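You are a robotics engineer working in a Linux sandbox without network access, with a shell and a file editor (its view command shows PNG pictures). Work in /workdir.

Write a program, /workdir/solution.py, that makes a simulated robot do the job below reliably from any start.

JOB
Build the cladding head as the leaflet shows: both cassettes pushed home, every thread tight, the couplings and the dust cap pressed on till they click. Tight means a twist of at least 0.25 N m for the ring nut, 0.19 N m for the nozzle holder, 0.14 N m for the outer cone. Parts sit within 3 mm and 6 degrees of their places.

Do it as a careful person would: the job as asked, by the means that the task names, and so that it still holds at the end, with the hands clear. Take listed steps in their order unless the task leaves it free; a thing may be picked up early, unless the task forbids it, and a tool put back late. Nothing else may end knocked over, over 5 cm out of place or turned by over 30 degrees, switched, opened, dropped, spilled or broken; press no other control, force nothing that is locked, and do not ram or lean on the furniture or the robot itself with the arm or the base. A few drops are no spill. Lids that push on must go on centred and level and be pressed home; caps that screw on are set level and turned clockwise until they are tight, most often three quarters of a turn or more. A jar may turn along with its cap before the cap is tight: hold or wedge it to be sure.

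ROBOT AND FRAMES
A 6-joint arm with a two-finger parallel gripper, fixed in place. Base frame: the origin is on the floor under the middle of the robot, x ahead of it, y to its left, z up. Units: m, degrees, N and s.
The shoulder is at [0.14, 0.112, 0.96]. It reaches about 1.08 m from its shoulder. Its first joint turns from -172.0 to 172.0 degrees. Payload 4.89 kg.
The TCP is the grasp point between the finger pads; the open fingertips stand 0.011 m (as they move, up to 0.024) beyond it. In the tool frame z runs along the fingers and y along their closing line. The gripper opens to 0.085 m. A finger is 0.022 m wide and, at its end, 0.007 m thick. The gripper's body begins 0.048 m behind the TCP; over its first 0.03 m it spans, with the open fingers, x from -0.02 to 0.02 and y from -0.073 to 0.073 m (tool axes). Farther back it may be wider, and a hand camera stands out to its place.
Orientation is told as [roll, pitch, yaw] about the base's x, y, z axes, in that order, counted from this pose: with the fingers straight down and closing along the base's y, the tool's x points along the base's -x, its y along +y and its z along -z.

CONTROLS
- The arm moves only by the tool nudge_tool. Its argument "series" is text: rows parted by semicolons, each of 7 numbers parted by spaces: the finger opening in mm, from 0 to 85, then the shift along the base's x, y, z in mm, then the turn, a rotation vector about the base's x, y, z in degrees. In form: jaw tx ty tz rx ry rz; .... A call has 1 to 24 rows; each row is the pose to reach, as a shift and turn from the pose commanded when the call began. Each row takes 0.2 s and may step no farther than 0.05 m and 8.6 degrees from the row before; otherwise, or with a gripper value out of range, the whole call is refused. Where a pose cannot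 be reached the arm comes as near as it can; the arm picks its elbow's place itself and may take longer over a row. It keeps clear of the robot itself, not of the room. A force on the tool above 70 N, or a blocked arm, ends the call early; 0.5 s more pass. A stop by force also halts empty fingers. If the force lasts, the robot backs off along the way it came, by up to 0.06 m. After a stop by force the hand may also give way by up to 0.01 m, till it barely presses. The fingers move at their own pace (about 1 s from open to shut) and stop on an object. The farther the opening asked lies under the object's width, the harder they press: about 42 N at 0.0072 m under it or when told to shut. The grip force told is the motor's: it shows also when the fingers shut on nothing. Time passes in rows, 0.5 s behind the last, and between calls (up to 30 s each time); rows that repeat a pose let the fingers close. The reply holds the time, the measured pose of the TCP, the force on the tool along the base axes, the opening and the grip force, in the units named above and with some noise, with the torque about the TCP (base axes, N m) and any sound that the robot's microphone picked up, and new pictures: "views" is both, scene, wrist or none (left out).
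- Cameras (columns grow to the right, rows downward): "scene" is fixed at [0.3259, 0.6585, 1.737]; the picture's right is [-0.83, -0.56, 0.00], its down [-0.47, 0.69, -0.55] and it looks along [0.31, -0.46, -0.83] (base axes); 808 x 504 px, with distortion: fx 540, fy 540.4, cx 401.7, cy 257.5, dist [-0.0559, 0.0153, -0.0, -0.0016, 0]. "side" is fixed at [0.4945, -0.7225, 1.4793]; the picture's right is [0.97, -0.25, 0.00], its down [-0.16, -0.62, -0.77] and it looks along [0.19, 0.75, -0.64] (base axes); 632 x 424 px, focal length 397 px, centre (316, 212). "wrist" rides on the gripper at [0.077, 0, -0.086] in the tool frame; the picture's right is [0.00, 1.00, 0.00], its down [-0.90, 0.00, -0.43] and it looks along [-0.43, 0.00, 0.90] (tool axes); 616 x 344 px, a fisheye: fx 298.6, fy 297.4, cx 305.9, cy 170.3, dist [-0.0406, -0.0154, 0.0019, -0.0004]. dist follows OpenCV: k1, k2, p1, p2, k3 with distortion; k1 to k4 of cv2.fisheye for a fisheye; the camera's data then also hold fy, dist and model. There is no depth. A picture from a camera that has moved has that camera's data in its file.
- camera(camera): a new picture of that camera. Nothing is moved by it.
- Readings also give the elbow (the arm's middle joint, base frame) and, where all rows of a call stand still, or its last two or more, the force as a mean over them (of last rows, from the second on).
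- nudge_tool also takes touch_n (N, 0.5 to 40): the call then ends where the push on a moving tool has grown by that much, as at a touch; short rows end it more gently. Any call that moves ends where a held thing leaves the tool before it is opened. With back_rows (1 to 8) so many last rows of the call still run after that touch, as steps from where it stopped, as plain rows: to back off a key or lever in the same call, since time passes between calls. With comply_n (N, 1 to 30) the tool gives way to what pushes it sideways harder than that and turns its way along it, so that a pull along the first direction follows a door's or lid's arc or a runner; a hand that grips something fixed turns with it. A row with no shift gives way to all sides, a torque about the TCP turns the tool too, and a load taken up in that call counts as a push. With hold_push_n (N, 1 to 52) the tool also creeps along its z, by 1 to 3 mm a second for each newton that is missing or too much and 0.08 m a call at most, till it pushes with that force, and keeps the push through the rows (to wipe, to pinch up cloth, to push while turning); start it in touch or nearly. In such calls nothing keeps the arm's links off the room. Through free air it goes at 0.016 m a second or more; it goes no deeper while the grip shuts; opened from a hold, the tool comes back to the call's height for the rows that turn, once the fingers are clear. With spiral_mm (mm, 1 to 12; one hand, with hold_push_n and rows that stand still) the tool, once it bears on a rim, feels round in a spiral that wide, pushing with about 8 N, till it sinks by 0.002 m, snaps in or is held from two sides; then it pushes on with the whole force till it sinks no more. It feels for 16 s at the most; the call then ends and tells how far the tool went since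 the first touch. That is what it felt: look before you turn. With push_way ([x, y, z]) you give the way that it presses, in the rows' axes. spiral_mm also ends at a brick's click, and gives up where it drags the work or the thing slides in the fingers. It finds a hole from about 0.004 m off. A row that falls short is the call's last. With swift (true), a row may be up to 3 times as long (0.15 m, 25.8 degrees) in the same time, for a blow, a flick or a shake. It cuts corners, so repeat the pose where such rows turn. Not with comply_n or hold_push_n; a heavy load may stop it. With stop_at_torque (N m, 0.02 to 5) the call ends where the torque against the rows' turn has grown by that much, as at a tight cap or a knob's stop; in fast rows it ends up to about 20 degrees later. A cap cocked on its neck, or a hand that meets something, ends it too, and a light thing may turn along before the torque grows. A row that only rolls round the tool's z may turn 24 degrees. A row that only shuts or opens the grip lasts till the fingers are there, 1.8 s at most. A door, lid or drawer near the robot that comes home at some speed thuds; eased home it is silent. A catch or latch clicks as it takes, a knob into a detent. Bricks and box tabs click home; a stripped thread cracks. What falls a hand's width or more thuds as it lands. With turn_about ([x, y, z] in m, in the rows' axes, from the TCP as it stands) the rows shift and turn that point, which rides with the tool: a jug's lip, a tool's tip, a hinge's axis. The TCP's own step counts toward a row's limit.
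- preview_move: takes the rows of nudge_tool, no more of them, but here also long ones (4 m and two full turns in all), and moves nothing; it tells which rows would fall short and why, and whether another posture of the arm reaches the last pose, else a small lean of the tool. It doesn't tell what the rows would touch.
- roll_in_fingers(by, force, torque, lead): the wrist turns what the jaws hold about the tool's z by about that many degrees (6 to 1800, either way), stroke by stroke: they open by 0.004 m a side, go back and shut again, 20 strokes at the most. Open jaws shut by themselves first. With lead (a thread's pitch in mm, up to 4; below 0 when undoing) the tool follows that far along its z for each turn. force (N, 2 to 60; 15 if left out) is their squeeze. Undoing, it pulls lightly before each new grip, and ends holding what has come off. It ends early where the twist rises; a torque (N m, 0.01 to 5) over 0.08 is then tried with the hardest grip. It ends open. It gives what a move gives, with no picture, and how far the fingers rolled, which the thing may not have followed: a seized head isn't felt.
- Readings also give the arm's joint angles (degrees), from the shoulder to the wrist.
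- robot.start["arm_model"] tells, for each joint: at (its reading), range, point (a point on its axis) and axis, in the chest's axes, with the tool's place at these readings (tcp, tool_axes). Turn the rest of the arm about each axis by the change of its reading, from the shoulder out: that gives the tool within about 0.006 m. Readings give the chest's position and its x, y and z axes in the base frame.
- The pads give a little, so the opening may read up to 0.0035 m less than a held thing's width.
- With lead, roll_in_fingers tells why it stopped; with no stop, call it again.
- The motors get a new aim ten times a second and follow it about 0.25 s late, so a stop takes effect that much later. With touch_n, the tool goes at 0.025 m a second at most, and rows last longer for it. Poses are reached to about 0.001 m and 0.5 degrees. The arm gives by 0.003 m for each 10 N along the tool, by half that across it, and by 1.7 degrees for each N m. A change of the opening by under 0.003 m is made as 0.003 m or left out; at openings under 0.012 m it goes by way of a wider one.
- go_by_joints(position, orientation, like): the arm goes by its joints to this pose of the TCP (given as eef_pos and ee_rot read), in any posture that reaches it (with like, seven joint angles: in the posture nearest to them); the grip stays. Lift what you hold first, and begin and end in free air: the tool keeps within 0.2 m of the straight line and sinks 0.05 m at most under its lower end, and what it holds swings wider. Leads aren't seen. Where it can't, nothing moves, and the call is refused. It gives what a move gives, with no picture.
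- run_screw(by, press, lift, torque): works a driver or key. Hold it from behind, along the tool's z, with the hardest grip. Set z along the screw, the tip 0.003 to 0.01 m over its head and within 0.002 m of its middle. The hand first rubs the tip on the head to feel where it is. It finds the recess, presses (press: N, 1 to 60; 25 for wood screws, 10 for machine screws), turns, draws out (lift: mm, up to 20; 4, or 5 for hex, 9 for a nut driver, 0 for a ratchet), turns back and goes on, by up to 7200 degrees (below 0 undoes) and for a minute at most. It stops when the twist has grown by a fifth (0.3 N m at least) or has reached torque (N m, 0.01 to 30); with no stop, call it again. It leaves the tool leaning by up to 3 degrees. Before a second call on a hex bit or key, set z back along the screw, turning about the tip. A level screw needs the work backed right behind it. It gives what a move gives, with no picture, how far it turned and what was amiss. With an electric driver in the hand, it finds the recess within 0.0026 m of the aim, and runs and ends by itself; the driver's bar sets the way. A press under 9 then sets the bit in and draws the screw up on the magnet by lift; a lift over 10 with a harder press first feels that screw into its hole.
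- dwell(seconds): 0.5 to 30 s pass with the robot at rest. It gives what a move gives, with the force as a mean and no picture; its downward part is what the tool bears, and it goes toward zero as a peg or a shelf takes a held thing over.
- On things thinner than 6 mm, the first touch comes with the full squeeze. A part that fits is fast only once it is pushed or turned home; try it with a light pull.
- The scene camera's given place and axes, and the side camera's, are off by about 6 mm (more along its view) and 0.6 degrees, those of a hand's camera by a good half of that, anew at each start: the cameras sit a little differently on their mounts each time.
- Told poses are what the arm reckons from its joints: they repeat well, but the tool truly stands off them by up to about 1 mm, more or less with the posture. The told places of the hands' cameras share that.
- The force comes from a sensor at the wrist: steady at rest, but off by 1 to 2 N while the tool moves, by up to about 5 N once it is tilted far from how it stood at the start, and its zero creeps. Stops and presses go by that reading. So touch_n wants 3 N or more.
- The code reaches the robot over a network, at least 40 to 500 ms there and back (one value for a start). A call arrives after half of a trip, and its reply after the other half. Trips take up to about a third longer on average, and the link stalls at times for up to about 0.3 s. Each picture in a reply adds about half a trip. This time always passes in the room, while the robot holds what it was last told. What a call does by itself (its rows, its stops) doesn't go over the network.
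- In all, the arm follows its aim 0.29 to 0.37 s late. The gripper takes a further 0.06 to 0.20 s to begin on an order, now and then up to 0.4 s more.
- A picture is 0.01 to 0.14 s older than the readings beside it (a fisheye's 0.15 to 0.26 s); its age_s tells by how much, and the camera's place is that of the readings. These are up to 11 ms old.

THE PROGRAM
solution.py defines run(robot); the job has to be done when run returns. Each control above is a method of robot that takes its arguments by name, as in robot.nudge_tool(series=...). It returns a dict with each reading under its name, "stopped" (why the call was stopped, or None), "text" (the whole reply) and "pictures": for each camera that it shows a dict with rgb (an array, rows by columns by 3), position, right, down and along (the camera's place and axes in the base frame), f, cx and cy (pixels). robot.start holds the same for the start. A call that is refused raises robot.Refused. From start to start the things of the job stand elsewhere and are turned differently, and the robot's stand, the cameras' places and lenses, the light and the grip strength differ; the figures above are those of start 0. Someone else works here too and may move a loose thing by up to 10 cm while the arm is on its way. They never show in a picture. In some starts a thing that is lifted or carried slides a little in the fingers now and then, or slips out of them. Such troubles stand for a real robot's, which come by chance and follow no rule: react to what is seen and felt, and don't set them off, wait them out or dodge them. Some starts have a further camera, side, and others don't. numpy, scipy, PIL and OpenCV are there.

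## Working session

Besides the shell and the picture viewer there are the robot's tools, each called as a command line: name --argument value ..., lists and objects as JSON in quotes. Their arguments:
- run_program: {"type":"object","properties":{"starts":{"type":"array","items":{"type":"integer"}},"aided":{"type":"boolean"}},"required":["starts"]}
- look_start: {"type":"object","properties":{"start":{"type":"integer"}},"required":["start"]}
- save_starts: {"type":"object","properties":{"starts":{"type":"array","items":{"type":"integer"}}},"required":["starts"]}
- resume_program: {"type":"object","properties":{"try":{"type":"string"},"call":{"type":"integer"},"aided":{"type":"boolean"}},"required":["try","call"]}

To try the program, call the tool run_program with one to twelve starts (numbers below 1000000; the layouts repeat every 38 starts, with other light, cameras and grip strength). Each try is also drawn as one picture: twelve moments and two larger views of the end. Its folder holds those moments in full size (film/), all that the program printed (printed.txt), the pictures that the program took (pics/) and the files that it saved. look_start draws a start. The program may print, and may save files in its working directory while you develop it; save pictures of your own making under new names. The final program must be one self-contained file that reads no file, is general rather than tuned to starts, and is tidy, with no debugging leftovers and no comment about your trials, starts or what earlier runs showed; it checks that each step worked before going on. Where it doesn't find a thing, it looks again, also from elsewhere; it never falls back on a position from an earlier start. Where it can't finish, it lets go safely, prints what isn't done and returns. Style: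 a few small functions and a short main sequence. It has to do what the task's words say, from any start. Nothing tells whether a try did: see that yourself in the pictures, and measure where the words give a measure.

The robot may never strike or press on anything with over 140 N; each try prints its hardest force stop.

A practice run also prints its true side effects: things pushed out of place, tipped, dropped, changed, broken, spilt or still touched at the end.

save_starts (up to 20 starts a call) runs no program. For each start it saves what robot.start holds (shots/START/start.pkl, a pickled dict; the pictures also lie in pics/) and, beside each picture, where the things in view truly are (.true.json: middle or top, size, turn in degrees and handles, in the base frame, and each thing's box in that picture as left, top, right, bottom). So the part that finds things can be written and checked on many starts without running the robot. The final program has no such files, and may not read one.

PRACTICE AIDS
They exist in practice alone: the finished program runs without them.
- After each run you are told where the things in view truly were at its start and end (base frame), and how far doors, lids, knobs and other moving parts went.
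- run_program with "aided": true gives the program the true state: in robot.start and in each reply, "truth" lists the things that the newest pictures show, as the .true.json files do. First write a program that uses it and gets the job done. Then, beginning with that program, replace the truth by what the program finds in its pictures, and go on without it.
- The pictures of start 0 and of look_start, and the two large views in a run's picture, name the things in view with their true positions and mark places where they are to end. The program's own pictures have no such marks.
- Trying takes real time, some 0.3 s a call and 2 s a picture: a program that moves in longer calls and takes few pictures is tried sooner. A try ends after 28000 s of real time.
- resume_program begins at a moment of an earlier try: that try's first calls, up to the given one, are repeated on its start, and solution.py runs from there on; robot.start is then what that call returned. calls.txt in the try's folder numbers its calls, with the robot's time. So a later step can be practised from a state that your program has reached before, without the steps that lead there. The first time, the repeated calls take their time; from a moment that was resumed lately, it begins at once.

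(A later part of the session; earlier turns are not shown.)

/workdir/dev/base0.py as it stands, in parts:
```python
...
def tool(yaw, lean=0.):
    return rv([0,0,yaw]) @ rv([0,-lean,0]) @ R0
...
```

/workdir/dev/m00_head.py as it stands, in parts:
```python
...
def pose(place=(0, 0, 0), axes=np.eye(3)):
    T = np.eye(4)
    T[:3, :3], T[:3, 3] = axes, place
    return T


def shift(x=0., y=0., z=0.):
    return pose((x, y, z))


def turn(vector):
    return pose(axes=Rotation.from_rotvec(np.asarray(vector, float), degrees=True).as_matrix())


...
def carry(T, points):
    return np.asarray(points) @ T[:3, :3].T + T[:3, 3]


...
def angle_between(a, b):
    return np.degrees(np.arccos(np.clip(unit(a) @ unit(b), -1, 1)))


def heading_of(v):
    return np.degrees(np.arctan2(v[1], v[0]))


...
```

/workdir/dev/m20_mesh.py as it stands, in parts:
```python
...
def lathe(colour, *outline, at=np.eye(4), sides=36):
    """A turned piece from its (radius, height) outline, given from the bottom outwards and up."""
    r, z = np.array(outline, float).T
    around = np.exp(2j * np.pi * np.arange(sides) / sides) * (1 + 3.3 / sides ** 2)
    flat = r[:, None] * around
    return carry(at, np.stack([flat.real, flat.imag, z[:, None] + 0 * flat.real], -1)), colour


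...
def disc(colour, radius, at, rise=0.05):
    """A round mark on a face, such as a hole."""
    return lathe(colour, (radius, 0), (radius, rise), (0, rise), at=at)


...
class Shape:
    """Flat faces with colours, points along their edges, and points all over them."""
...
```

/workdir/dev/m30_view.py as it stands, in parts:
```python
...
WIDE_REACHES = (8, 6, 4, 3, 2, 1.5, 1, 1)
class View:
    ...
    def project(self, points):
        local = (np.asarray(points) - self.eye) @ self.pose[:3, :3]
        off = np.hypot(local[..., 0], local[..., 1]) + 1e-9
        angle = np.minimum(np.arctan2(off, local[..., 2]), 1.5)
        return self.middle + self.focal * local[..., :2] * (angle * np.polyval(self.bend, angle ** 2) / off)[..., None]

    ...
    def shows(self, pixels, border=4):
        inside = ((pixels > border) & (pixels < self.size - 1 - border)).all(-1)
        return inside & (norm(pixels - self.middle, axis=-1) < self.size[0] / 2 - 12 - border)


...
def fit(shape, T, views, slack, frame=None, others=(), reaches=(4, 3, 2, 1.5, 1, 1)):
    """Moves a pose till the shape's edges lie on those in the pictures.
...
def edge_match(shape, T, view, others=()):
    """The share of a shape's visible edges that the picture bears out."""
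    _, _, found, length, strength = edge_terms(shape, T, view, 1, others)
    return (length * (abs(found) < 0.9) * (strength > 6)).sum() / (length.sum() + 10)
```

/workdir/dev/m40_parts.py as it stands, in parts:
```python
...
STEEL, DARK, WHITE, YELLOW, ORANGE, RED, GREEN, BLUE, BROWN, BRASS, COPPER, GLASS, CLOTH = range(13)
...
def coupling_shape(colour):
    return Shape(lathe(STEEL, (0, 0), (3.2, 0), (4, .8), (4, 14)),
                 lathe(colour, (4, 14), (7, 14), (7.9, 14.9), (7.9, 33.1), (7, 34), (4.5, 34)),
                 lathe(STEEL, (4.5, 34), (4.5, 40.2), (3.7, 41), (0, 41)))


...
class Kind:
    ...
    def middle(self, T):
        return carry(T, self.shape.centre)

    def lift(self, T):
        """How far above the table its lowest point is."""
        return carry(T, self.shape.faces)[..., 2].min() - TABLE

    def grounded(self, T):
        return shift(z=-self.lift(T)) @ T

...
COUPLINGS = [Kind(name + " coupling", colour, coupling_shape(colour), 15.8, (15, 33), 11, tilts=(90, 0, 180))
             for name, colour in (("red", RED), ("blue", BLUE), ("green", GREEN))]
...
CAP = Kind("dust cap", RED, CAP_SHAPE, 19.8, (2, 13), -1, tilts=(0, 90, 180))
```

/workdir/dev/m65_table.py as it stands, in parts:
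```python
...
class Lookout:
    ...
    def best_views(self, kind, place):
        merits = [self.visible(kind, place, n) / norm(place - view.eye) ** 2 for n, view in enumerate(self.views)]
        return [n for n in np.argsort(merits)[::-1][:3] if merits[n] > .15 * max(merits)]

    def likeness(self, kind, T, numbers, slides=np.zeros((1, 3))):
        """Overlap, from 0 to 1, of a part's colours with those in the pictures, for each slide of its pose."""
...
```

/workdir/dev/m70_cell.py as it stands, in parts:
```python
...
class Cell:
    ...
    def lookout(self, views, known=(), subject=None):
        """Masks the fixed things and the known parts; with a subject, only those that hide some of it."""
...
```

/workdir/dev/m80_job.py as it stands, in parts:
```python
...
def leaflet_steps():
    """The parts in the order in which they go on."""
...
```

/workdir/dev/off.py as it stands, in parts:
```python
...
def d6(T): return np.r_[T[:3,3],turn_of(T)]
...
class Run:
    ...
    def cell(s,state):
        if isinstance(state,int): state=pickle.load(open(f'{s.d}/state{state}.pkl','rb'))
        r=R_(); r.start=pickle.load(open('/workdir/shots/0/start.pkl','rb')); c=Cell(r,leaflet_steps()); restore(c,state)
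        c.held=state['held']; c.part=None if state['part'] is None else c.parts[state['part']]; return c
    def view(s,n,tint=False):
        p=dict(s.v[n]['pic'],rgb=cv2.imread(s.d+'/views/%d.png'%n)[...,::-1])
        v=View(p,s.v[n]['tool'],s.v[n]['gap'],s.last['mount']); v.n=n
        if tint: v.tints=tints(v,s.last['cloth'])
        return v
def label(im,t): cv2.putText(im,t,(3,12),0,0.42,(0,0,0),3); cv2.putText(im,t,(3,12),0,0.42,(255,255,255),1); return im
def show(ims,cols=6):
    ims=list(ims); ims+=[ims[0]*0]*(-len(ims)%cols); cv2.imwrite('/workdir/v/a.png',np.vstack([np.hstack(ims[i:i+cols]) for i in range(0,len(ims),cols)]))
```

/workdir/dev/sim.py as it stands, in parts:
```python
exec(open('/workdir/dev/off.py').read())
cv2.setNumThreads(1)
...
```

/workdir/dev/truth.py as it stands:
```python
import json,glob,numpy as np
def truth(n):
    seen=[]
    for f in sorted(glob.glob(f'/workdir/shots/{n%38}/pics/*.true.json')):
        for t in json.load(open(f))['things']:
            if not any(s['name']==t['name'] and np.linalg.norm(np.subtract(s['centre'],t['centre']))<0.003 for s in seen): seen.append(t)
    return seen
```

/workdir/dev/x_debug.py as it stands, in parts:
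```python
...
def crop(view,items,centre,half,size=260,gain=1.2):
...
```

View /workdir/v/a.png

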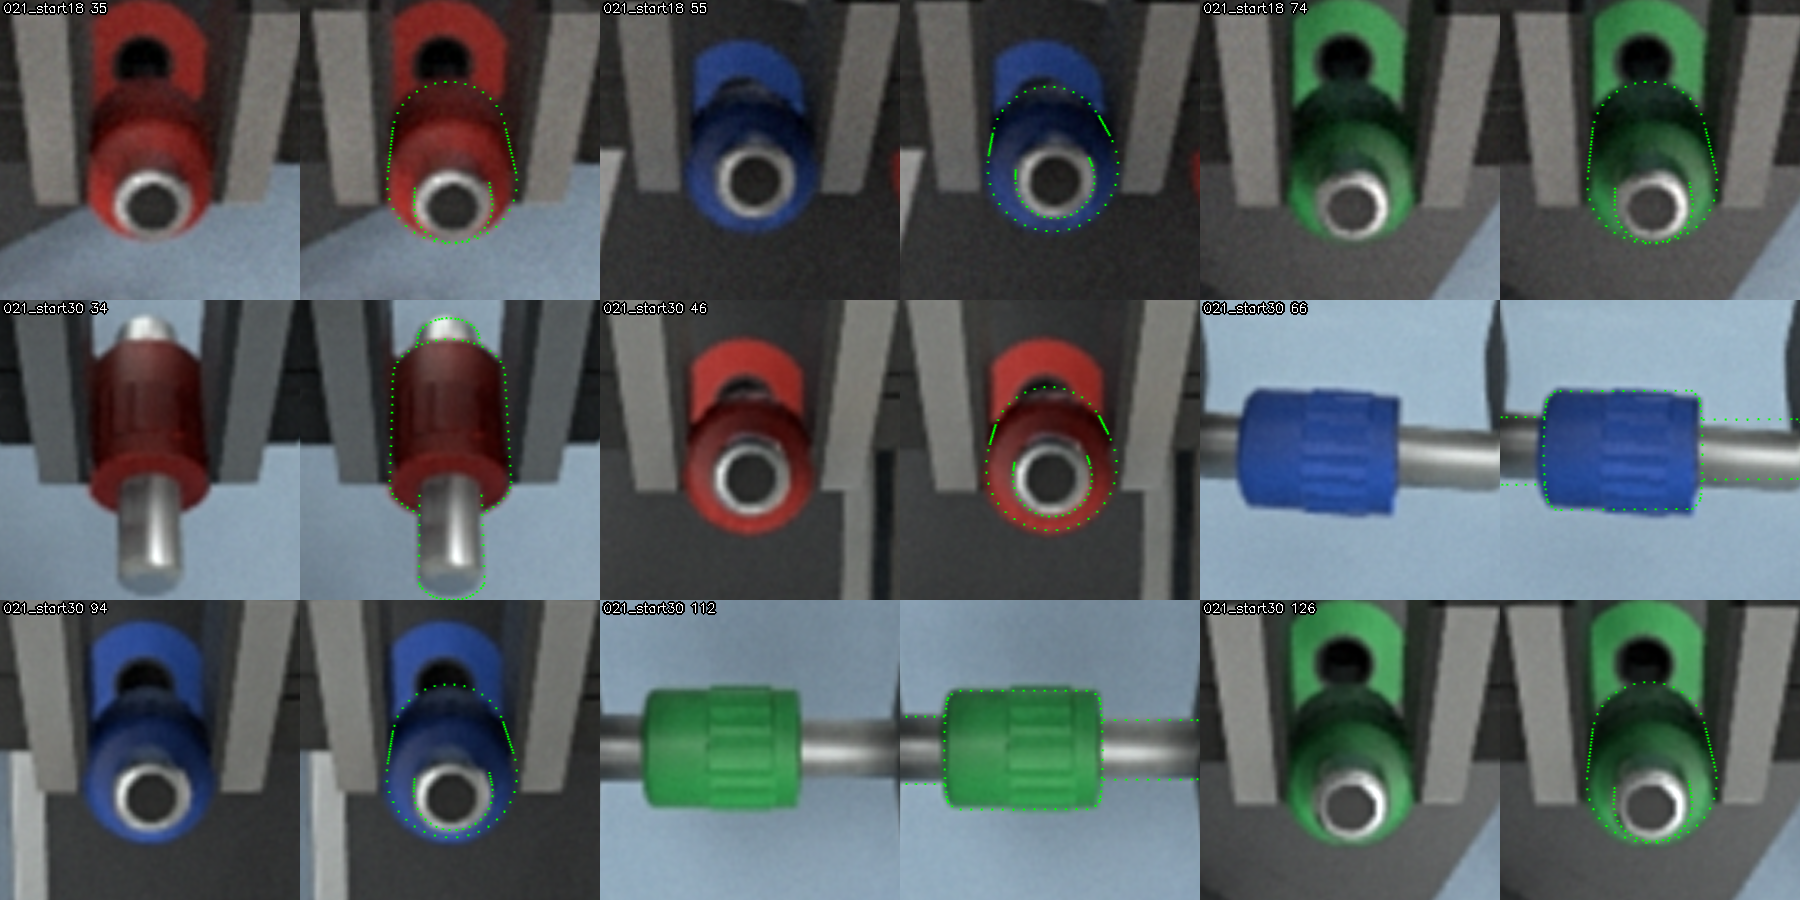

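```bash
cd /workdir; cat > /tmp/a.py <<'E'
exec(open('/workdir/dev/off.py').read())
def cs(colour,b=3.1,t=4.4):
    return Shape(lathe(STEEL, (0, 0), (3.2, 0), (4, .8), (4, 14)),
                 lathe(colour, (4, 14), (7.8, 14), (7.8, 32.8), (6.6, 34), (t, 34)),
                 lathe(STEEL, (t, 34), (t, 41), (0, 41)), disc(STEEL, b, shift(z=41)))
shapes=[COUPLINGS[0].shape,cs(RED),cs(RED,2.9,4.5)]
for name in ('021_start18','021_start30'):
    r=Run(name)
    for e in r.events:
        if e['tag']=='hand' and e['state']['part'] in (2,3,4):
            v=r.view(e['view']); k=leaflet_steps()[e['state']['part']].kind; h=e['before']; A=v.tool@h; frame=v.tool@pose(carry(h,e['middle']))
            out=[]
            for sh in shapes:
                seen=fit(sh,A,[v],np.array([2,.3,2,.5,3,.5]),frame,[v.hand],WIDE_REACHES); m=edge_match(sh,seen,v,[v.hand]); d=d6(inv(frame)@seen@inv(A)@frame)
                out.append('%5.1f %5.1f %5.1f t%5.1f m%.2f'%(*d[[0,1,2,4]],m))
            print(name,e['view'],' | '.join(out))
E
OMP_NUM_THREADS=1 python3 /tmp/a.py; sed -n 118,135p runs/020_start18/trace.txt | cut -c1-260
```

```text
021_start18 35  -1.2   0.1  -0.1 t  1.9 m0.57 |  -0.2   0.1  -0.3 t -0.7 m0.85 |  -0.3   0.1  -0.2 t -0.6 m0.87
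021_start18 55  -1.4  -0.0  -0.6 t  0.8 m0.43 |  -0.1  -0.1  -0.1 t -0.4 m0.68 |   0.2   0.0  -0.4 t -0.3 m0.71
021_start18 74  -1.0   0.1   0.1 t  2.4 m0.57 |  -1.0   0.2   0.7 t  0.1 m0.60 |  -0.5   0.1   0.3 t -0.2 m0.57
021_start30 34  -0.5   0.2   0.3 t  0.8 m0.82 |  -0.4   0.2  -0.2 t  1.2 m0.82 |  -0.4   0.2  -0.2 t  1.2 m0.83
021_start30 46  -1.6   0.0  -0.7 t  1.4 m0.38 |  -0.7  -0.0   0.5 t -0.5 m0.56 |  -0.4   0.1   0.2 t -0.3 m0.53
021_start30 66   0.5   0.3   0.1 t  0.1 m0.40 |   0.8   0.3   0.3 t -0.0 m0.40 |   0.8   0.3   0.3 t -0.0 m0.40
021_start30 94  -0.6   0.0   0.6 t  2.9 m0.51 |  -0.1   0.0   0.8 t  0.1 m0.61 |   0.5   0.2   0.2 t  0.5 m0.66
021_start30 112   0.1   0.1  -0.4 t  0.0 m0.78 |   0.4   0.2  -0.8 t  0.0 m0.79 |   0.3   0.2  -0.7 t  0.0 m0.80
021_start30 126  -0.7   0.1   0.4 t  3.5 m0.58 |  -0.6   0.3   1.0 t  1.1 m0.59 |  -0.0   0.1   0.4 t  0.9 m0.64
       [74] nudge  p [641.5 299.8 809.7] gap 21.3/20.8 g 0 F [-0.1  0.1  0. ] 
  seated window cassette -2.20 score 0.97
== 2 red coupling call 74 t 212
 PLAN 0.2s red coupling seat -0.18 -0.18 30d 60u w 16 open 30 from (681 -21 747.9 t90 h-133)
       [75] nudge  p [675.4 -21.1 833.5] gap 85.1/85.0 g 0 F [-0.3 -0.2  0.2] 
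  confirm red coupling [ 0.76  0.54 -0.  ] [-0.    0.   -0.48] match 0.80 like 0.77
       [76] nudge  p [673.9 -29.3 818.3] gap 30.4/29.8 g 0 F [ 0.4  0.5 -0.4] 
       [77] nudge  p [673.8 -29.5 788.5] gap 30.4/29.8 g 0 F [ 0.3  0.5 -0.8] 
       [78] nudge touch_n=6 p [673.3 -29.5 768. ] gap 30.4/29.8 g 0 F [ 0.5  0.3 -0.8] 
       [79] nudge  p [673.3 -29.6 767.9] gap 8.8/7.80 g 0 F [ 0.5  0.6 -0.8] 
       [80] nudge  p [673.3 -29.6 767.9] gap 29.7/29.8 g 0 F [ 0.7  1.  -0.9] 
       [81] nudge  p [672.8 -29.3 817.3] gap 29.7/29.8 g 0 F [ 0.6  0.6 -1.5] 
  LOST red coupling grip
  TROUBLE Trouble('the red coupling was missed')
       [82] nudge  p [665.5  29.  924.2] gap 85.1/85.0 g 0 F [-0.4 -0.4  0.2] 
       [83] nudge  p [628.8 -19.4 925.1] gap 85.1/85.0 g 0 F [-0.1  0.   0.5] 
       [84] nudge  p [661.9 -69.1 924.9] gap 85.1/85.0 g 0 F [-0.3 -0.1  0.1] 
  STOCK of 3 views rack (775 -30 750.0 t0 h-0)
```

```bash
cd /workdir; sed -n 135,140p runs/020_start18/trace.txt | cut -c1-200; sed -n 1,75p runs/021_start6/trace.txt | grep -v "^       \[" | cut -c1-200; cat dev/e3.py
```

```text
  STOCK of 3 views rack (775 -30 750.0 t0 h-0)
  SEARCHED red coupling (679 62 747.9 t90 h-43)
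 PLAN 0.1s red coupling seat -0.20 -0.20 45d 45u w 16 open 30 from (679 62 747.9 t90 h-43)
       [85] nudge  p [690.9  50.9 816.6] gap 29.7/29.8 g 0 F [-1.2 -0.1  0.9] 
  confirm red coupling [-1.22  0.28  0.  ] [0.   0.   3.51] match 0.85 like 0.65
       [86] nudge  p [690.2  51.7 786. ] gap 29.7/29.8 g 0 F [-1.3 -0.4  0.5] 
SURVEY 19s body [774.87 300.16 739.94  -0.    -0.01   0.  ] mount [-3.47  2.02 -6.82  0.17 -0.1  -0.16] leaf [189.05 -35.26  -2.5 ] rack (775 -30 750.0 t0 h0)
    lens cassette (818 440 747.5 t0 h147)
    window cassette (603 396 747.5 t0 h39)
    red coupling (709 239 747.9 t90 h132)
    blue coupling (722 148 747.9 t90 h-91)
    green coupling (555 156 747.9 t90 h108)
    insulator ring (625 231 745.0 t0 h0)
    cooling jacket (891 255 751.0 t0 h0)
    spacer ring (558 712 745.0 t0 h-0)
    jet carrier (694 619 754.9 t0 h-2)
    gas diffuser (875 351 745.0 t0 h-0)
    ring nut (592 575 747.0 t0 h-0)
    nozzle holder (547 95 754.0 t0 h-0)
    inner cone (675 -4 758.2 t0 h-0)
    outer cone (843 134 751.6 t110 h-76)
    powder jet (921 116 763.7 t0 h0)
    powder jet (538 -115 763.8 t0 h0)
    powder jet (578 27 763.8 t0 h0)
    powder jet (999 -98 763.8 t0 h0)
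    dust cap (912 54 749.9 t90 h28)
== 2 red coupling call 14 t 47
 PLAN 7.4s red coupling seat -2.20 -2.20 50d 40u w 16 open 23 from (709 239 747.9 t90 h132)
  confirm red coupling [ 0.83 -0.67  0.  ] [   0.     -0.   -175.68] match 0.51 like 0.57
  TROUBLE Changed('the red coupling lies differently')
 PLAN 4.3s lens cassette ASIDE (635 -235 747.5 t0 h53) -21.12 0.24 20d 20d w 40 open 54 from (818 440 747.5 t0 h147)
  confirm lens cassette [0.49 0.11 0.  ] [ 0.    0.   -0.02] match 0.76 like 0.73
  in hand [-0.95  0.17  0.79  0.08  0.85  0.16] match 0.81 
      ![26] nudge touch_n=3.5 p [ 640.7 -226.7  767.2] gap 40.2/32.0 g 33 F [-0.6 -0.9  0.7] stopped in row 10: touch
  confirm lens cassette [ 0.13 -0.03  0.  ] [-0.    0.   -0.28] match 0.81 like 0.73
 PLAN 3.3s insulator ring ASIDE (910 -210 745.0 t0 h166) -21.17 0.83 0u 0u w 52 open 66 from (625 231 745.0 t0 h0)
  confirm insulator ring [0.28 0.3  0.  ] [ 0. -0. -0.] match 0.82 like 0.87
  in hand [-0.39  0.21  0.85 -0.06 -1.22 -0.  ] match 0.81 
      ![38] nudge touch_n=3.5 p [ 909.8 -209.6  763.7] gap 51.5/44.0 g 32 F [-0.3  0.5  0.8] stopped in row 10: touch
  confirm insulator ring [-0.13  0.37  0.  ] [-0. -0.  0.] match 0.86 like 0.86
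 PLAN 2.9s blue coupling ASIDE (660 115 747.9 t90 h146) -21.40 1.16 0d 0u w 16 open 30 from (722 148 747.9 t90 h-91)
  confirm blue coupling [-0.31  0.23  0.  ] [-0.    0.   -0.62] match 0.78 like 0.72
def run(robot):
    a=Arm(robot); rng=np.random.default_rng(0); out=[]
    q0=np.array([-40,10,100,110,90,0.]); a.sweep([joints_for(a.aim,-8),q0],rest=3); t=time.time()
    while len(out)<900 and time.time()-t<450:
        az=rng.uniform(-100,75); r=rng.uniform(300,750)
        T=tool_at(SHOULDER*(1,1,0)+r*turn(az*Z)[:3,0]+Z*rng.uniform(765,1000),rng.uniform(0,360),rng.uniform(0,70))@turn(180*Z*rng.integers(2))
        q=joints_for(T)
        if q is None: continue
        P=[arm_frames(q0+s*(q-q0))[0] for s in np.linspace(0,1,13)[1:]]
        rows='; '.join(' '.join('%.2f'%v for v in (40,*(P_[:3,3]-a.aim[:3,3]),*turn_of(P_@inv(a.aim)))) for P_ in P)
        try: r=robot.preview_move(series=rows)['text']
        except robot.Refused as e: r='REFUSED '+str(e)
        out.append((q,r))
    pickle.dump(out,open('prev.pkl','wb')); print(len(out)); print(out[0][1][:300])
```

```bash
cd /workdir; python3 - <<'E'
import re
p='/workdir/dev/m40_parts.py'; s=open(p).read()
s=s.replace("""                 lathe(colour, (4, 14), (7, 14), (7.9, 14.9), (7.9, 33.1), (7, 34), (4.5, 34)),
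                 lathe(STEEL, (4.5, 34), (4.5, 40.2), (3.7, 41), (0, 41)))""","""                 lathe(colour, (4, 14), (7.85, 14), (7.85, 32.8), (6.6, 34), (4.5, 34)),
                 lathe(STEEL, (4.5, 34), (4.5, 41), (0, 41)), disc(STEEL, 2.9, shift(z=41)))""")
open(p,'w').write(s)
E
cat > /tmp/a.py <<'E'
exec(open('/workdir/dev/off.py').read())
r=Run('021_start6'); k=COUPLINGS[0]
e=[e for e in r.events if e['tag']=='stock'][0]; c=r.cell(2); T=c.parts[2].pose
t=[t for t in truth(6) if t['name']==k.name][0]; print(t)
R=turn((t['yaw']+180)*Z)@turn(t['tilt']*Y); TT=pose(1000*np.array(t['centre'])-k.middle(R))@R
ims=[]
for n in e['views']+[15]:
    v=r.view(n)
    if v.shows(v.project(k.middle(T))): ims+=[label(crop(v,[],k.middle(T),40,size=300),'%d d%.0f'%(n,norm(v.eye-k.middle(T)))),crop(v,[(k.shape,TT)],k.middle(T),40,size=300)]
show(ims,6)
E
OMP_NUM_THREADS=1 python3 /tmp/a.py
```

```text
{'name': 'red coupling', 'centre': [0.71, 0.239, 0.75], 'size': [0.016, 0.016, 0.041], 'yaw': 143.0, 'tilt': 102, 'foot_top_z': [0.738, 0.763], 'box': [375, 251, 392, 258]}Traceback (most recent call last):
  File "/tmp/a.py", line 8, in <module>
    v=r.view(n)
  File "<string>", line 38, in view
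KeyError: 15
```

View /workdir/v/a.png

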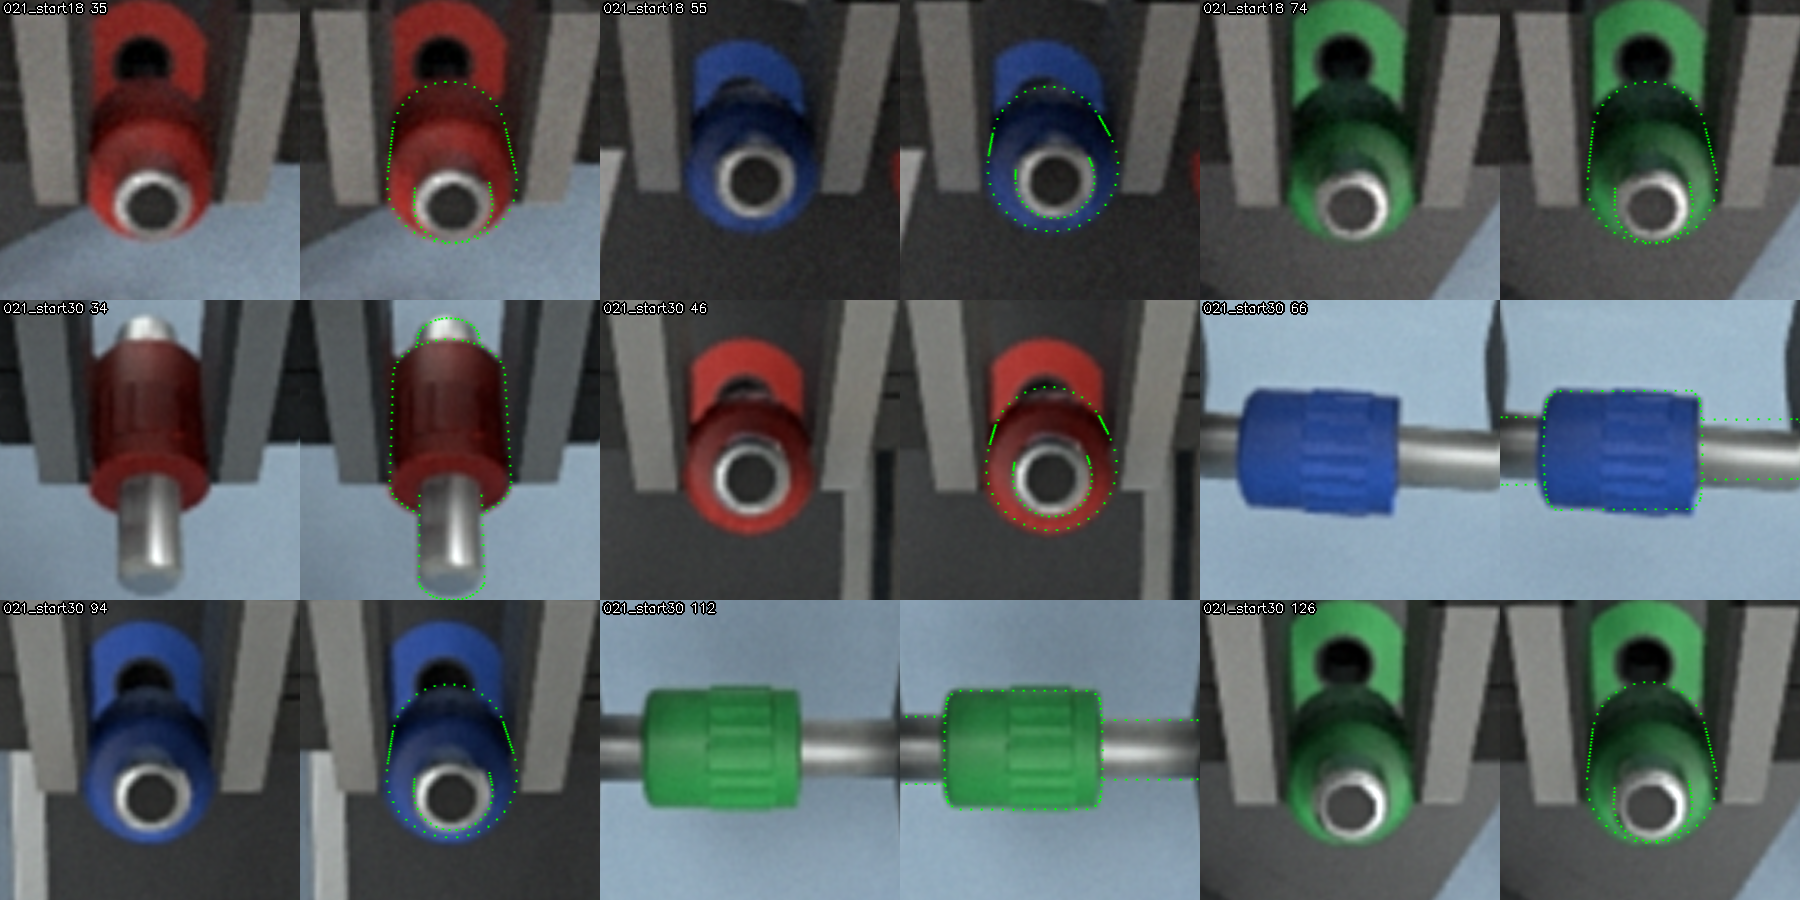

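```bash
cd /workdir; sed -i "s/e\['views'\]+\[15\]/e['views']+[[e for e in r.events if e['tag']=='confirm'][0]['view']]/" /tmp/a.py; OMP_NUM_THREADS=1 python3 /tmp/a.py
```

```text
{'name': 'red coupling', 'centre': [0.71, 0.239, 0.75], 'size': [0.016, 0.016, 0.041], 'yaw': 143.0, 'tilt': 102, 'foot_top_z': [0.738, 0.763], 'box': [375, 251, 392, 258]}
```

View /workdir/v/a.png

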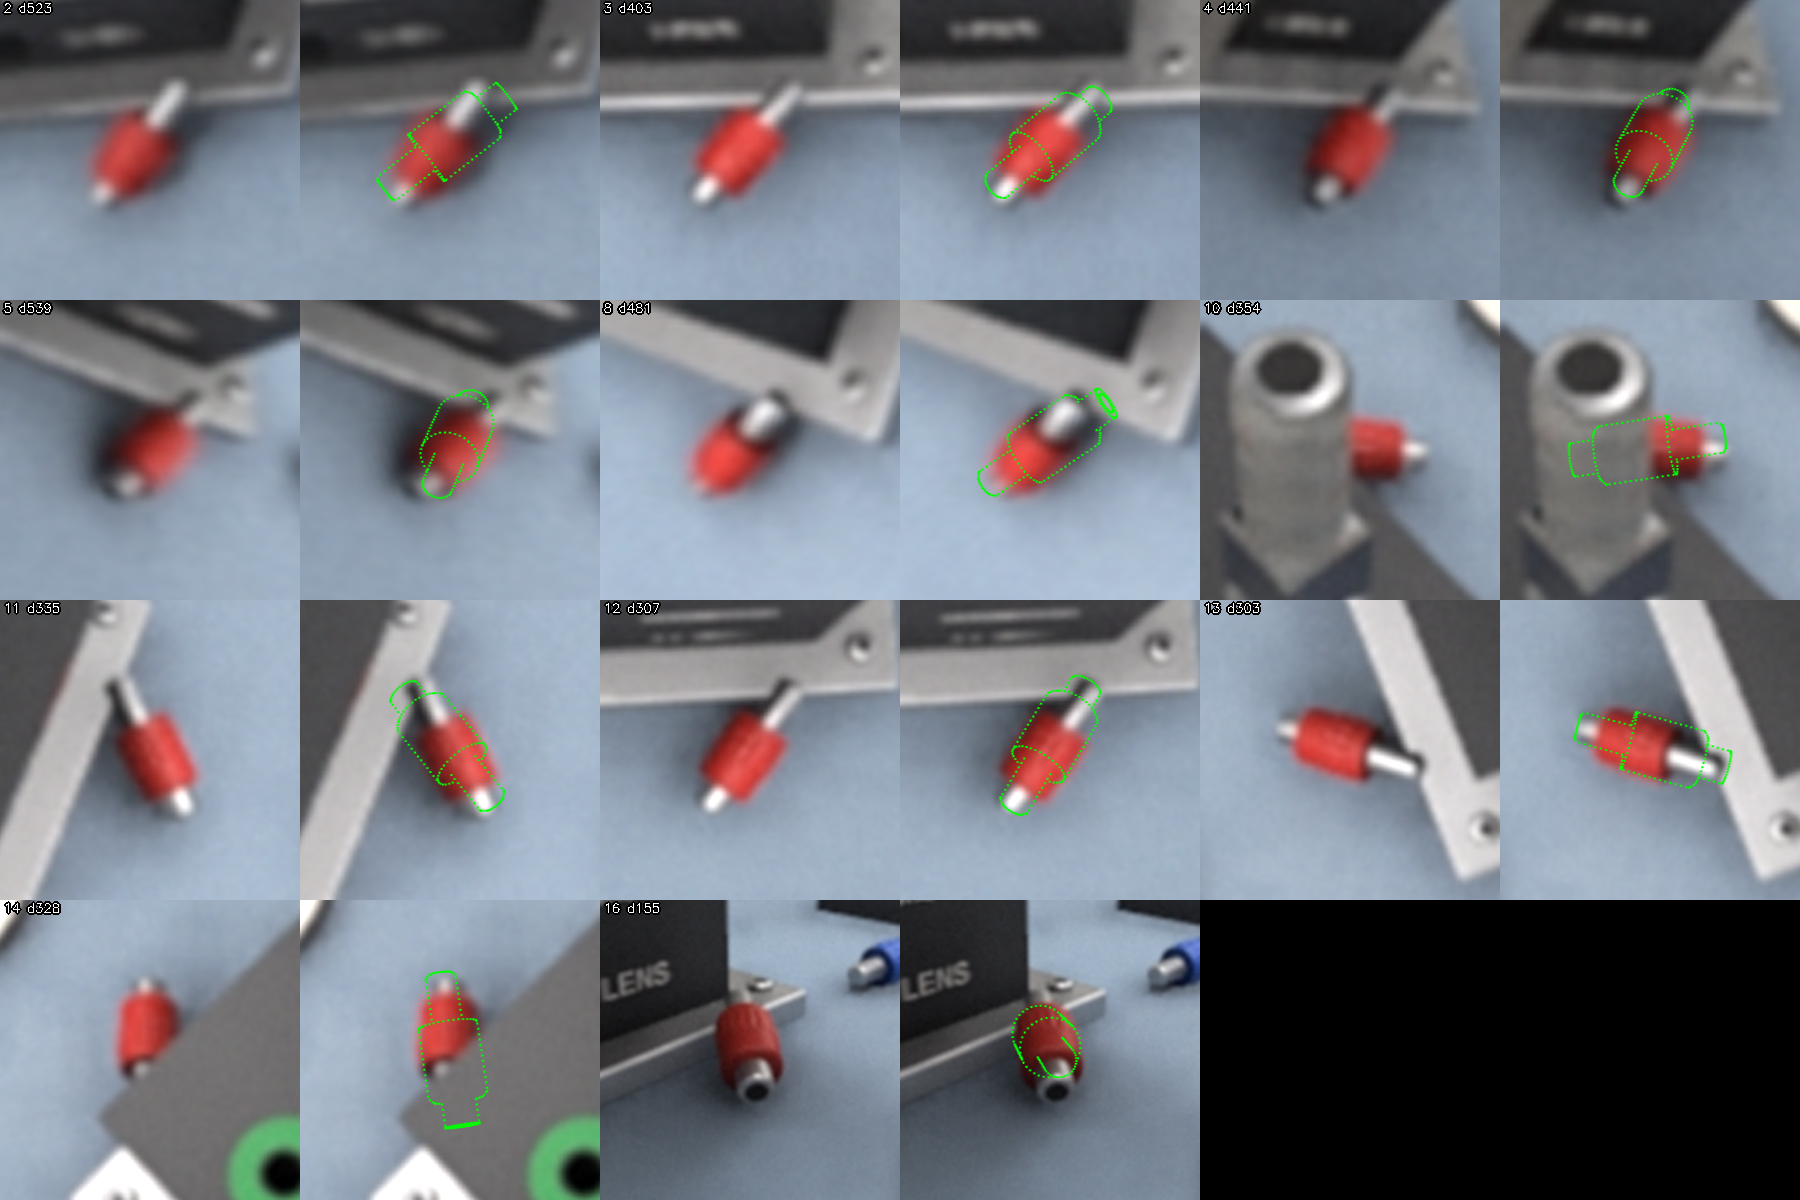

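```bash
cd /workdir; cat > /tmp/a.py <<'E'
exec(open('/workdir/dev/off.py').read())
r=Run('021_start6'); 
e=[e for e in r.events if e['tag']=='stock'][0]; c=r.cell(2)
views=[r.view(n,True) for n in e['views']]; L=c.lookout(views)
for i in (2,3,4,13,18):
    k=c.parts[i].kind; T=c.parts[i].pose; ns=L.best_views(k,k.middle(T)); vs=[views[n] for n in ns]; print(k.name,[v.n for v in vs])
    frame = pose(k.middle(T), turn(heading_of(T[:3, 2]) * Z)[:3, :3])
    for t in (-14,0,14):
        G=k.grounded(frame@turn(t*Y)@inv(frame)@T)
        f=fit(k.shape,G,vs,np.array([2,2,3,.01,8,8]),pose(k.middle(G),frame[:3,:3]),reaches=(3,2,2,1.5,1,1))
        print('   ',t,k.middle(f),'tilt %.1f h %.1f lift %.1f'%(angle_between(f[:3,2],Z),heading_of(f[:3,2]),k.lift(f)),'match',np.mean([edge_match(k.shape,f,v) for v in vs]).round(2),'like',L.likeness(k,f,ns).round(2))
    print('   flat match',np.mean([edge_match(k.shape,T,v) for v in vs]).round(2),L.likeness(k,T,ns).round(2))
E
OMP_NUM_THREADS=1 python3 /tmp/a.py
```

```text
red coupling [13, 12, 11]
    -14 [708.39 239.51 749.04] tilt 79.4 h 131.2 lift 0.1 match 0.55 like [0.72]
    0 [708.93 238.67 748.23] tilt 91.9 h 131.9 lift -0.0 match 0.57 like [0.74]
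    14 [709.31 238.34 750.84] tilt 103.3 h 131.8 lift 0.4 match 0.59 like [0.74]
   flat match 0.6 [0.74]
blue coupling [14, 12, 10]
    -14 [722.3  148.08 747.99] tilt 83.6 h -91.4 lift -0.6 match 0.72 like [0.68]
    0 [722.26 148.12 748.08] tilt 90.7 h -91.4 lift 0.1 match 0.76 like [0.69]
    14 [722.64 148.47 749.1 ] tilt 97.4 h -94.2 lift -0.3 match 0.67 like [0.7]
   flat match 0.76 [0.69]
green coupling [3, 11, 14]
    -14 [554.63 155.99 746.87] tilt 73.6 h 103.2 lift -2.5 match 0.56 like [0.63]
    0 [554.83 155.45 747.84] tilt 89.8 h 108.2 lift -0.1 match 0.67 like [0.68]
    14 [555.23 156.02 748.74] tilt 95.3 h 111.9 lift -0.2 match 0.66 like [0.67]
   flat match 0.67 [0.68]
outer cone [13, 12, 11]
    -14 [842.58 134.73 753.15] tilt 106.9 h -76.8 lift 1.1 match 0.75 like [0.63]
    0 [843.   134.32 751.91] tilt 108.9 h -76.4 lift 0.3 match 0.74 like [0.64]
    14 [842.76 134.43 752.61] tilt 112.6 h -75.1 lift 0.3 match 0.71 like [0.64]
   flat match 0.74 [0.64]
dust cap [8, 10, 12]
    -14 [913.3   52.74 747.88] tilt 77.6 h 27.5 lift -3.1 match 0.61 like [0.84]
    0 [912.56  52.45 747.69] tilt 91.1 h 26.6 lift -2.4 match 0.67 like [0.84]
    14 [912.2   52.77 748.27] tilt 102.6 h 28.1 lift -2.7 match 0.62 like [0.82]
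   flat match 0.45 [0.79]
```

```bash
cd /workdir; cat > /tmp/a.py <<'E'
exec(open('/workdir/dev/off.py').read())
ims=[]
for name in ('021_start6','021_start18','021_start30'):
    r=Run(name); k=CAP
    e=[e for e in r.events if e['tag']=='stock'][0]; c=r.cell(2); T=c.parts[18].pose; print(k.middle(T),angle_between(T[:3,2],Z))
    views=[r.view(n,True) for n in e['views']]; L=c.lookout(views)
    for n in L.best_views(k,k.middle(T)):
        v=views[n]; ims+=[label(crop(v,[],k.middle(T),25,size=300),'%d d%.0f'%(v.n,norm(v.eye-k.middle(T)))),crop(v,[(k.shape,T)],k.middle(T),25,size=300)]
show(ims,6)
E
OMP_NUM_THREADS=1 python3 /tmp/a.py; grep -h "dust cap (" runs/020*/trace.txt; grep -h -A12 "== 18" runs/020_start15/trace.txt | grep -v "^       \[" | cut -c1-200
```

```text
[911.89  53.58 749.93] 90.00000002747056
[929.97  95.61 747.  ] 0.00011459665254114654
[ 597.65 -210.33  749.93] 90.00000003065954
    dust cap (293 -398 749.9 t90 h90)
    dust cap (575 18 747.0 t0 h-0)
    dust cap (930 96 747.0 t0 h-0)
    dust cap (697 85 747.0 t0 h-0)
    dust cap (624 26 747.0 t0 h-0)
    dust cap (598 -210 749.9 t90 h15)
== 18 dust cap call 327 t 1340
 PLAN 0.1s dust cap seat 1.23 1.23 0u 0u w 20 open 34 from (575 18 747.0 t0 h-0)
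  confirm dust cap [-0.3   0.07 -0.  ] [ 0. -0.  0.] match 0.92 like 0.88
  in hand [-0.15  0.11  0.52 -0.01 -0.13  0.  ] match 0.85 
   left 12.8 [-0.08  0.2  12.76 -0.1   0.4   0.13]
```

View /workdir/v/a.png

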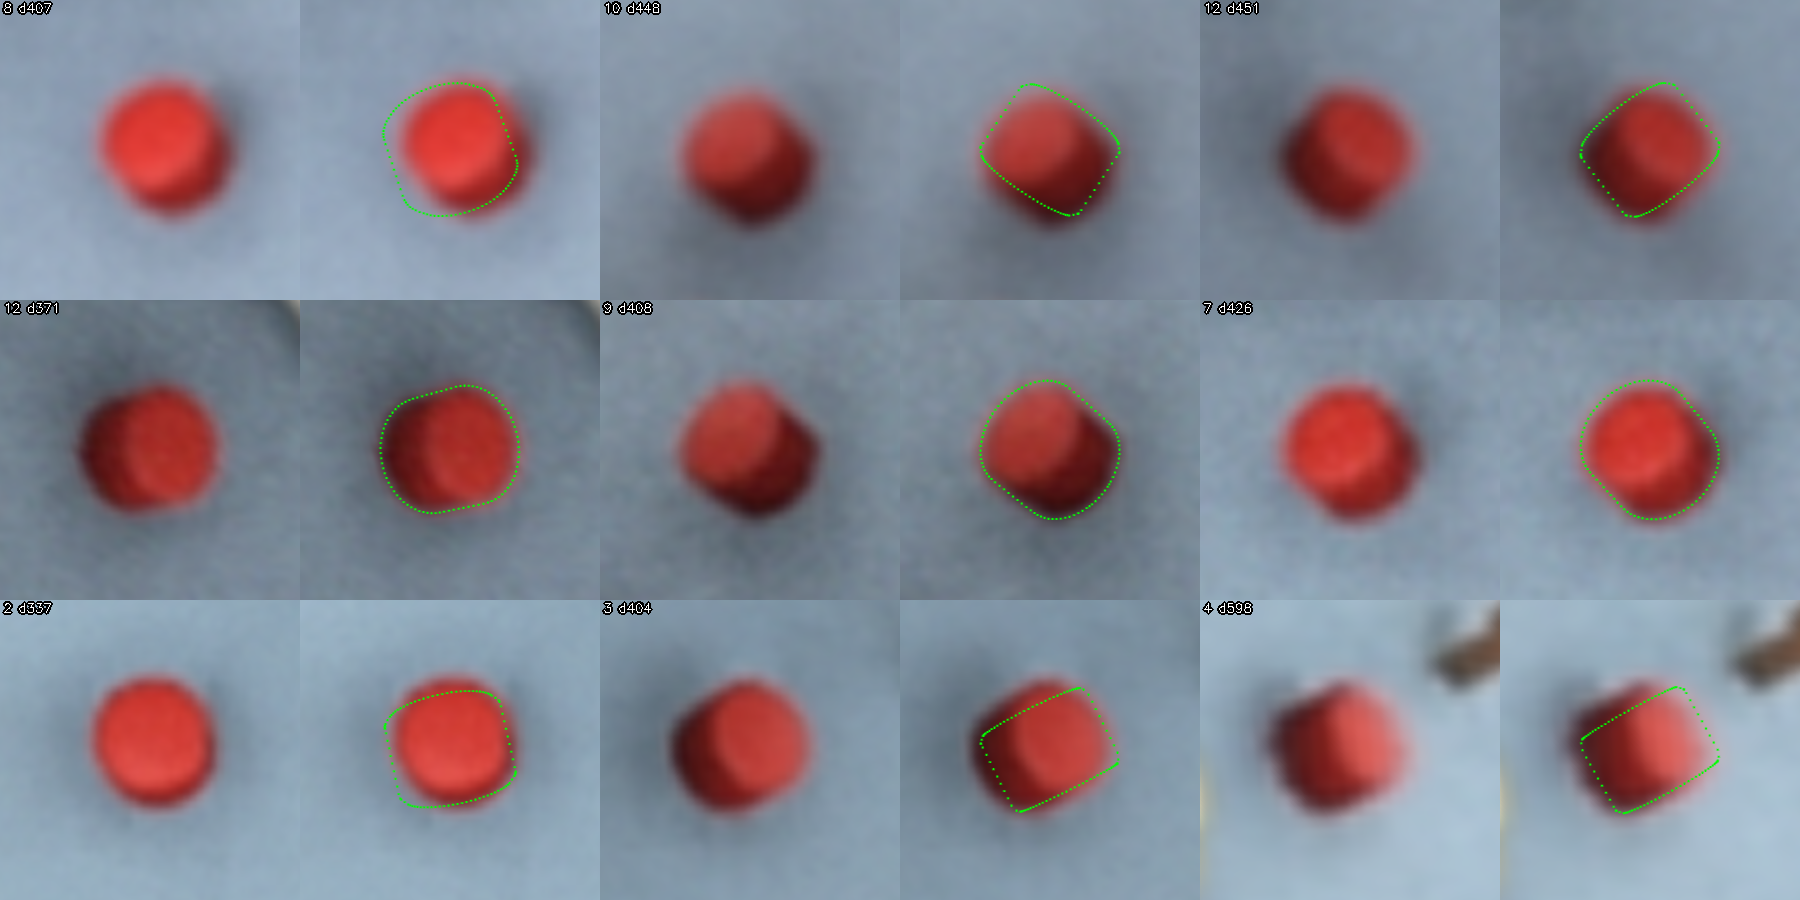

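```bash
cd /workdir; sed -n 365,371p runs/020_start1/trace.txt | cut -c1-420; grep -h "stopped\|70 N" runs/020*/trace.txt | sed 's/.*\] *stopped/stopped/; s/row [0-9]*/row N/; s/[0-9.]\+/#/g' | cut -c1-200 | sort | uniq -c | sort -rn | head; grep -h -A22 "== 18" runs/020_start24/trace.txt | cut -c1-200
```

```text
== 13 outer cone call 236 t 931
 PLAN 0.1s outer cone ASIDE (654 -138 758.4 t0 h167) -1.19 -0.69 50d 60u w 30 open 44 from (192 -599 751.6 t110 h145)
      ![237] nudge  p [ 178.1 -610.2  932. ] gap 44.0/44.0 g 0 F [-2.3  3.  -1.3] out of reach, approached as far as the arm can: row 20 (row 20: the arm would meet the robot's body; short by 0.042 m and 0.0 degrees)
  TROUBLE Trouble('the arm was stopped on its way')
 PLAN 0.2s outer cone ASIDE (654 -138 758.4 t0 h167) -1.19 -0.69 50d 60u w 30 open 44 from (192 -599 751.6 t110 h145)
      ![238] nudge  p [ 178.2 -610.2  932.2] gap 44.0/44.0 g 0 F [-1.9  3.  -1.5] out of reach, approached as far as the arm can: row 2 (row 2: the arm would meet the robot's body; short by 0.033 m and 0.0 degrees)
  TROUBLE Trouble('the arm was stopped on its way')
    112 stopped in row N: touch
     31       ![#] nudge  p [# # #] gap #/# g # F [-# -#  #] stops so far: #, the hardest at # N
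      8   TROUBLE Trouble('the arm was stopped on its way')
      7       ![#] nudge  p [# #  #] gap #/# g # F [-# -#  #] stops so far: #, the hardest at # N
      6       ![#] nudge  p [# # #] gap #/# g # F [-# -# -#] stops so far: #, the hardest at # N
      6       ![#] nudge  p [# # #] gap #/# g # F [-# -#  # ] stops so far: #, the hardest at # N
      6       ![#] nudge  p [# # #] gap #/# g # F [-#  -#  #] stops so far: #, the hardest at # N
      6       ![#] nudge  p [# # #] gap #/# g # F [ #  # -#] stops so far: #, the hardest at # N
      5       ![#] nudge touch_n=# p [# # #] gap #/# g # F [-# -#  #] stops so far: #, the hardest at # N | stopped in row N: touch
      5       ![#] nudge  p [# # #] gap #/# g # F [-#  #   #] stops so far: #, the hardest at # N
== 18 dust cap call 318 t 1340
 PLAN 0.3s dust cap seat 0.45 0.45 25d 25d w 20 open 34 from (697 85 747.0 t0 h-0)
       [319] nudge  p [694.8  86.3 818.1] gap 33.8/33.8 g 0 F [-1.2 -1.   0.4] 
  confirm dust cap [-0.19  0.26 -0.  ] [0. 0. 0.] match 0.92 like 0.85
       [320] nudge  p [695.2  86.5 788.5] gap 33.8/33.8 g 0 F [-1.2 -0.5  0.8] 
       [321] nudge touch_n=6 p [695.   86.5 768.5] gap 33.8/33.8 g 0 F [-1.  -0.9  0.8] 
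       [322] nudge  p [695.   86.6 768.5] gap 20.1/14.8 g 20 F [-1.  -1.   0.7] 
       [323] nudge  p [695.1  86.5 775.8] gap 20.1/14.8 g 20 F [-0.6 -0.7 -0.3] 
       [324] nudge  p [695.1  86.7 817.7] gap 20.1/14.8 g 20 F [-1.1 -0.5 -1. ] 
       [325] nudge  p [ 771.7   50.2 1007.2] gap 20.1/14.8 g 20 F [-0.2  0.2  1.3] 
  in hand [-0.38  0.18  0.45 -0.02  0.12  0.02] match 0.86 
       [326] nudge  p [772.6  50.4 988.4] gap 20.1/14.8 g 20 F [-0.4  0.   0.9] 
   left 12.8 [ 0.09  0.14 12.76  0.    0.11  0.17]
      ![327] nudge touch_n=4 p [772.8  50.6 977.2] gap 20.1/14.8 g 20 F [0.  0.2 2.4] stopped in row 7: touch
   left 1.6 [0.33 0.34 1.57 0.   0.01 0.17]
       [328] nudge  p [772.7  50.6 977.1] gap 20.1/14.8 g 20 F [-0.3  0.2  5. ] 
       [329] nudge  p [772.7  50.5 977. ] gap 20.1/14.8 g 20 F [-0.4  0.1  7.1] 
       [330] nudge  p [772.8  50.5 977. ] gap 20.1/14.8 g 20 F [-0.4  0.4  8.8] 
      ![331] nudge  p [772.3  50.3 976. ] gap 20.1/14.8 g 20 F [-2.2 -0.4 10.6] heard: snap
       [332] nudge  p [772.4  50.4 976.1] gap 20.1/14.8 g 20 F [-2.8 -1.7  1.6] 
       [333] nudge  p [772.6  50.6 975.9] gap 27.4/26.8 g 0 F [-0.5 -0.3  0.8] 
       [334] nudge  p [ 772.4   50.5 1016.2] gap 27.4/26.8 g 0 F [-0.1  0.3 -0.2] 
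       [335] nudge  p [ 575.1   50.7 1069.4] gap 84.7/85.0 g 0 F [-0.2  0.7 -0.4] 
```

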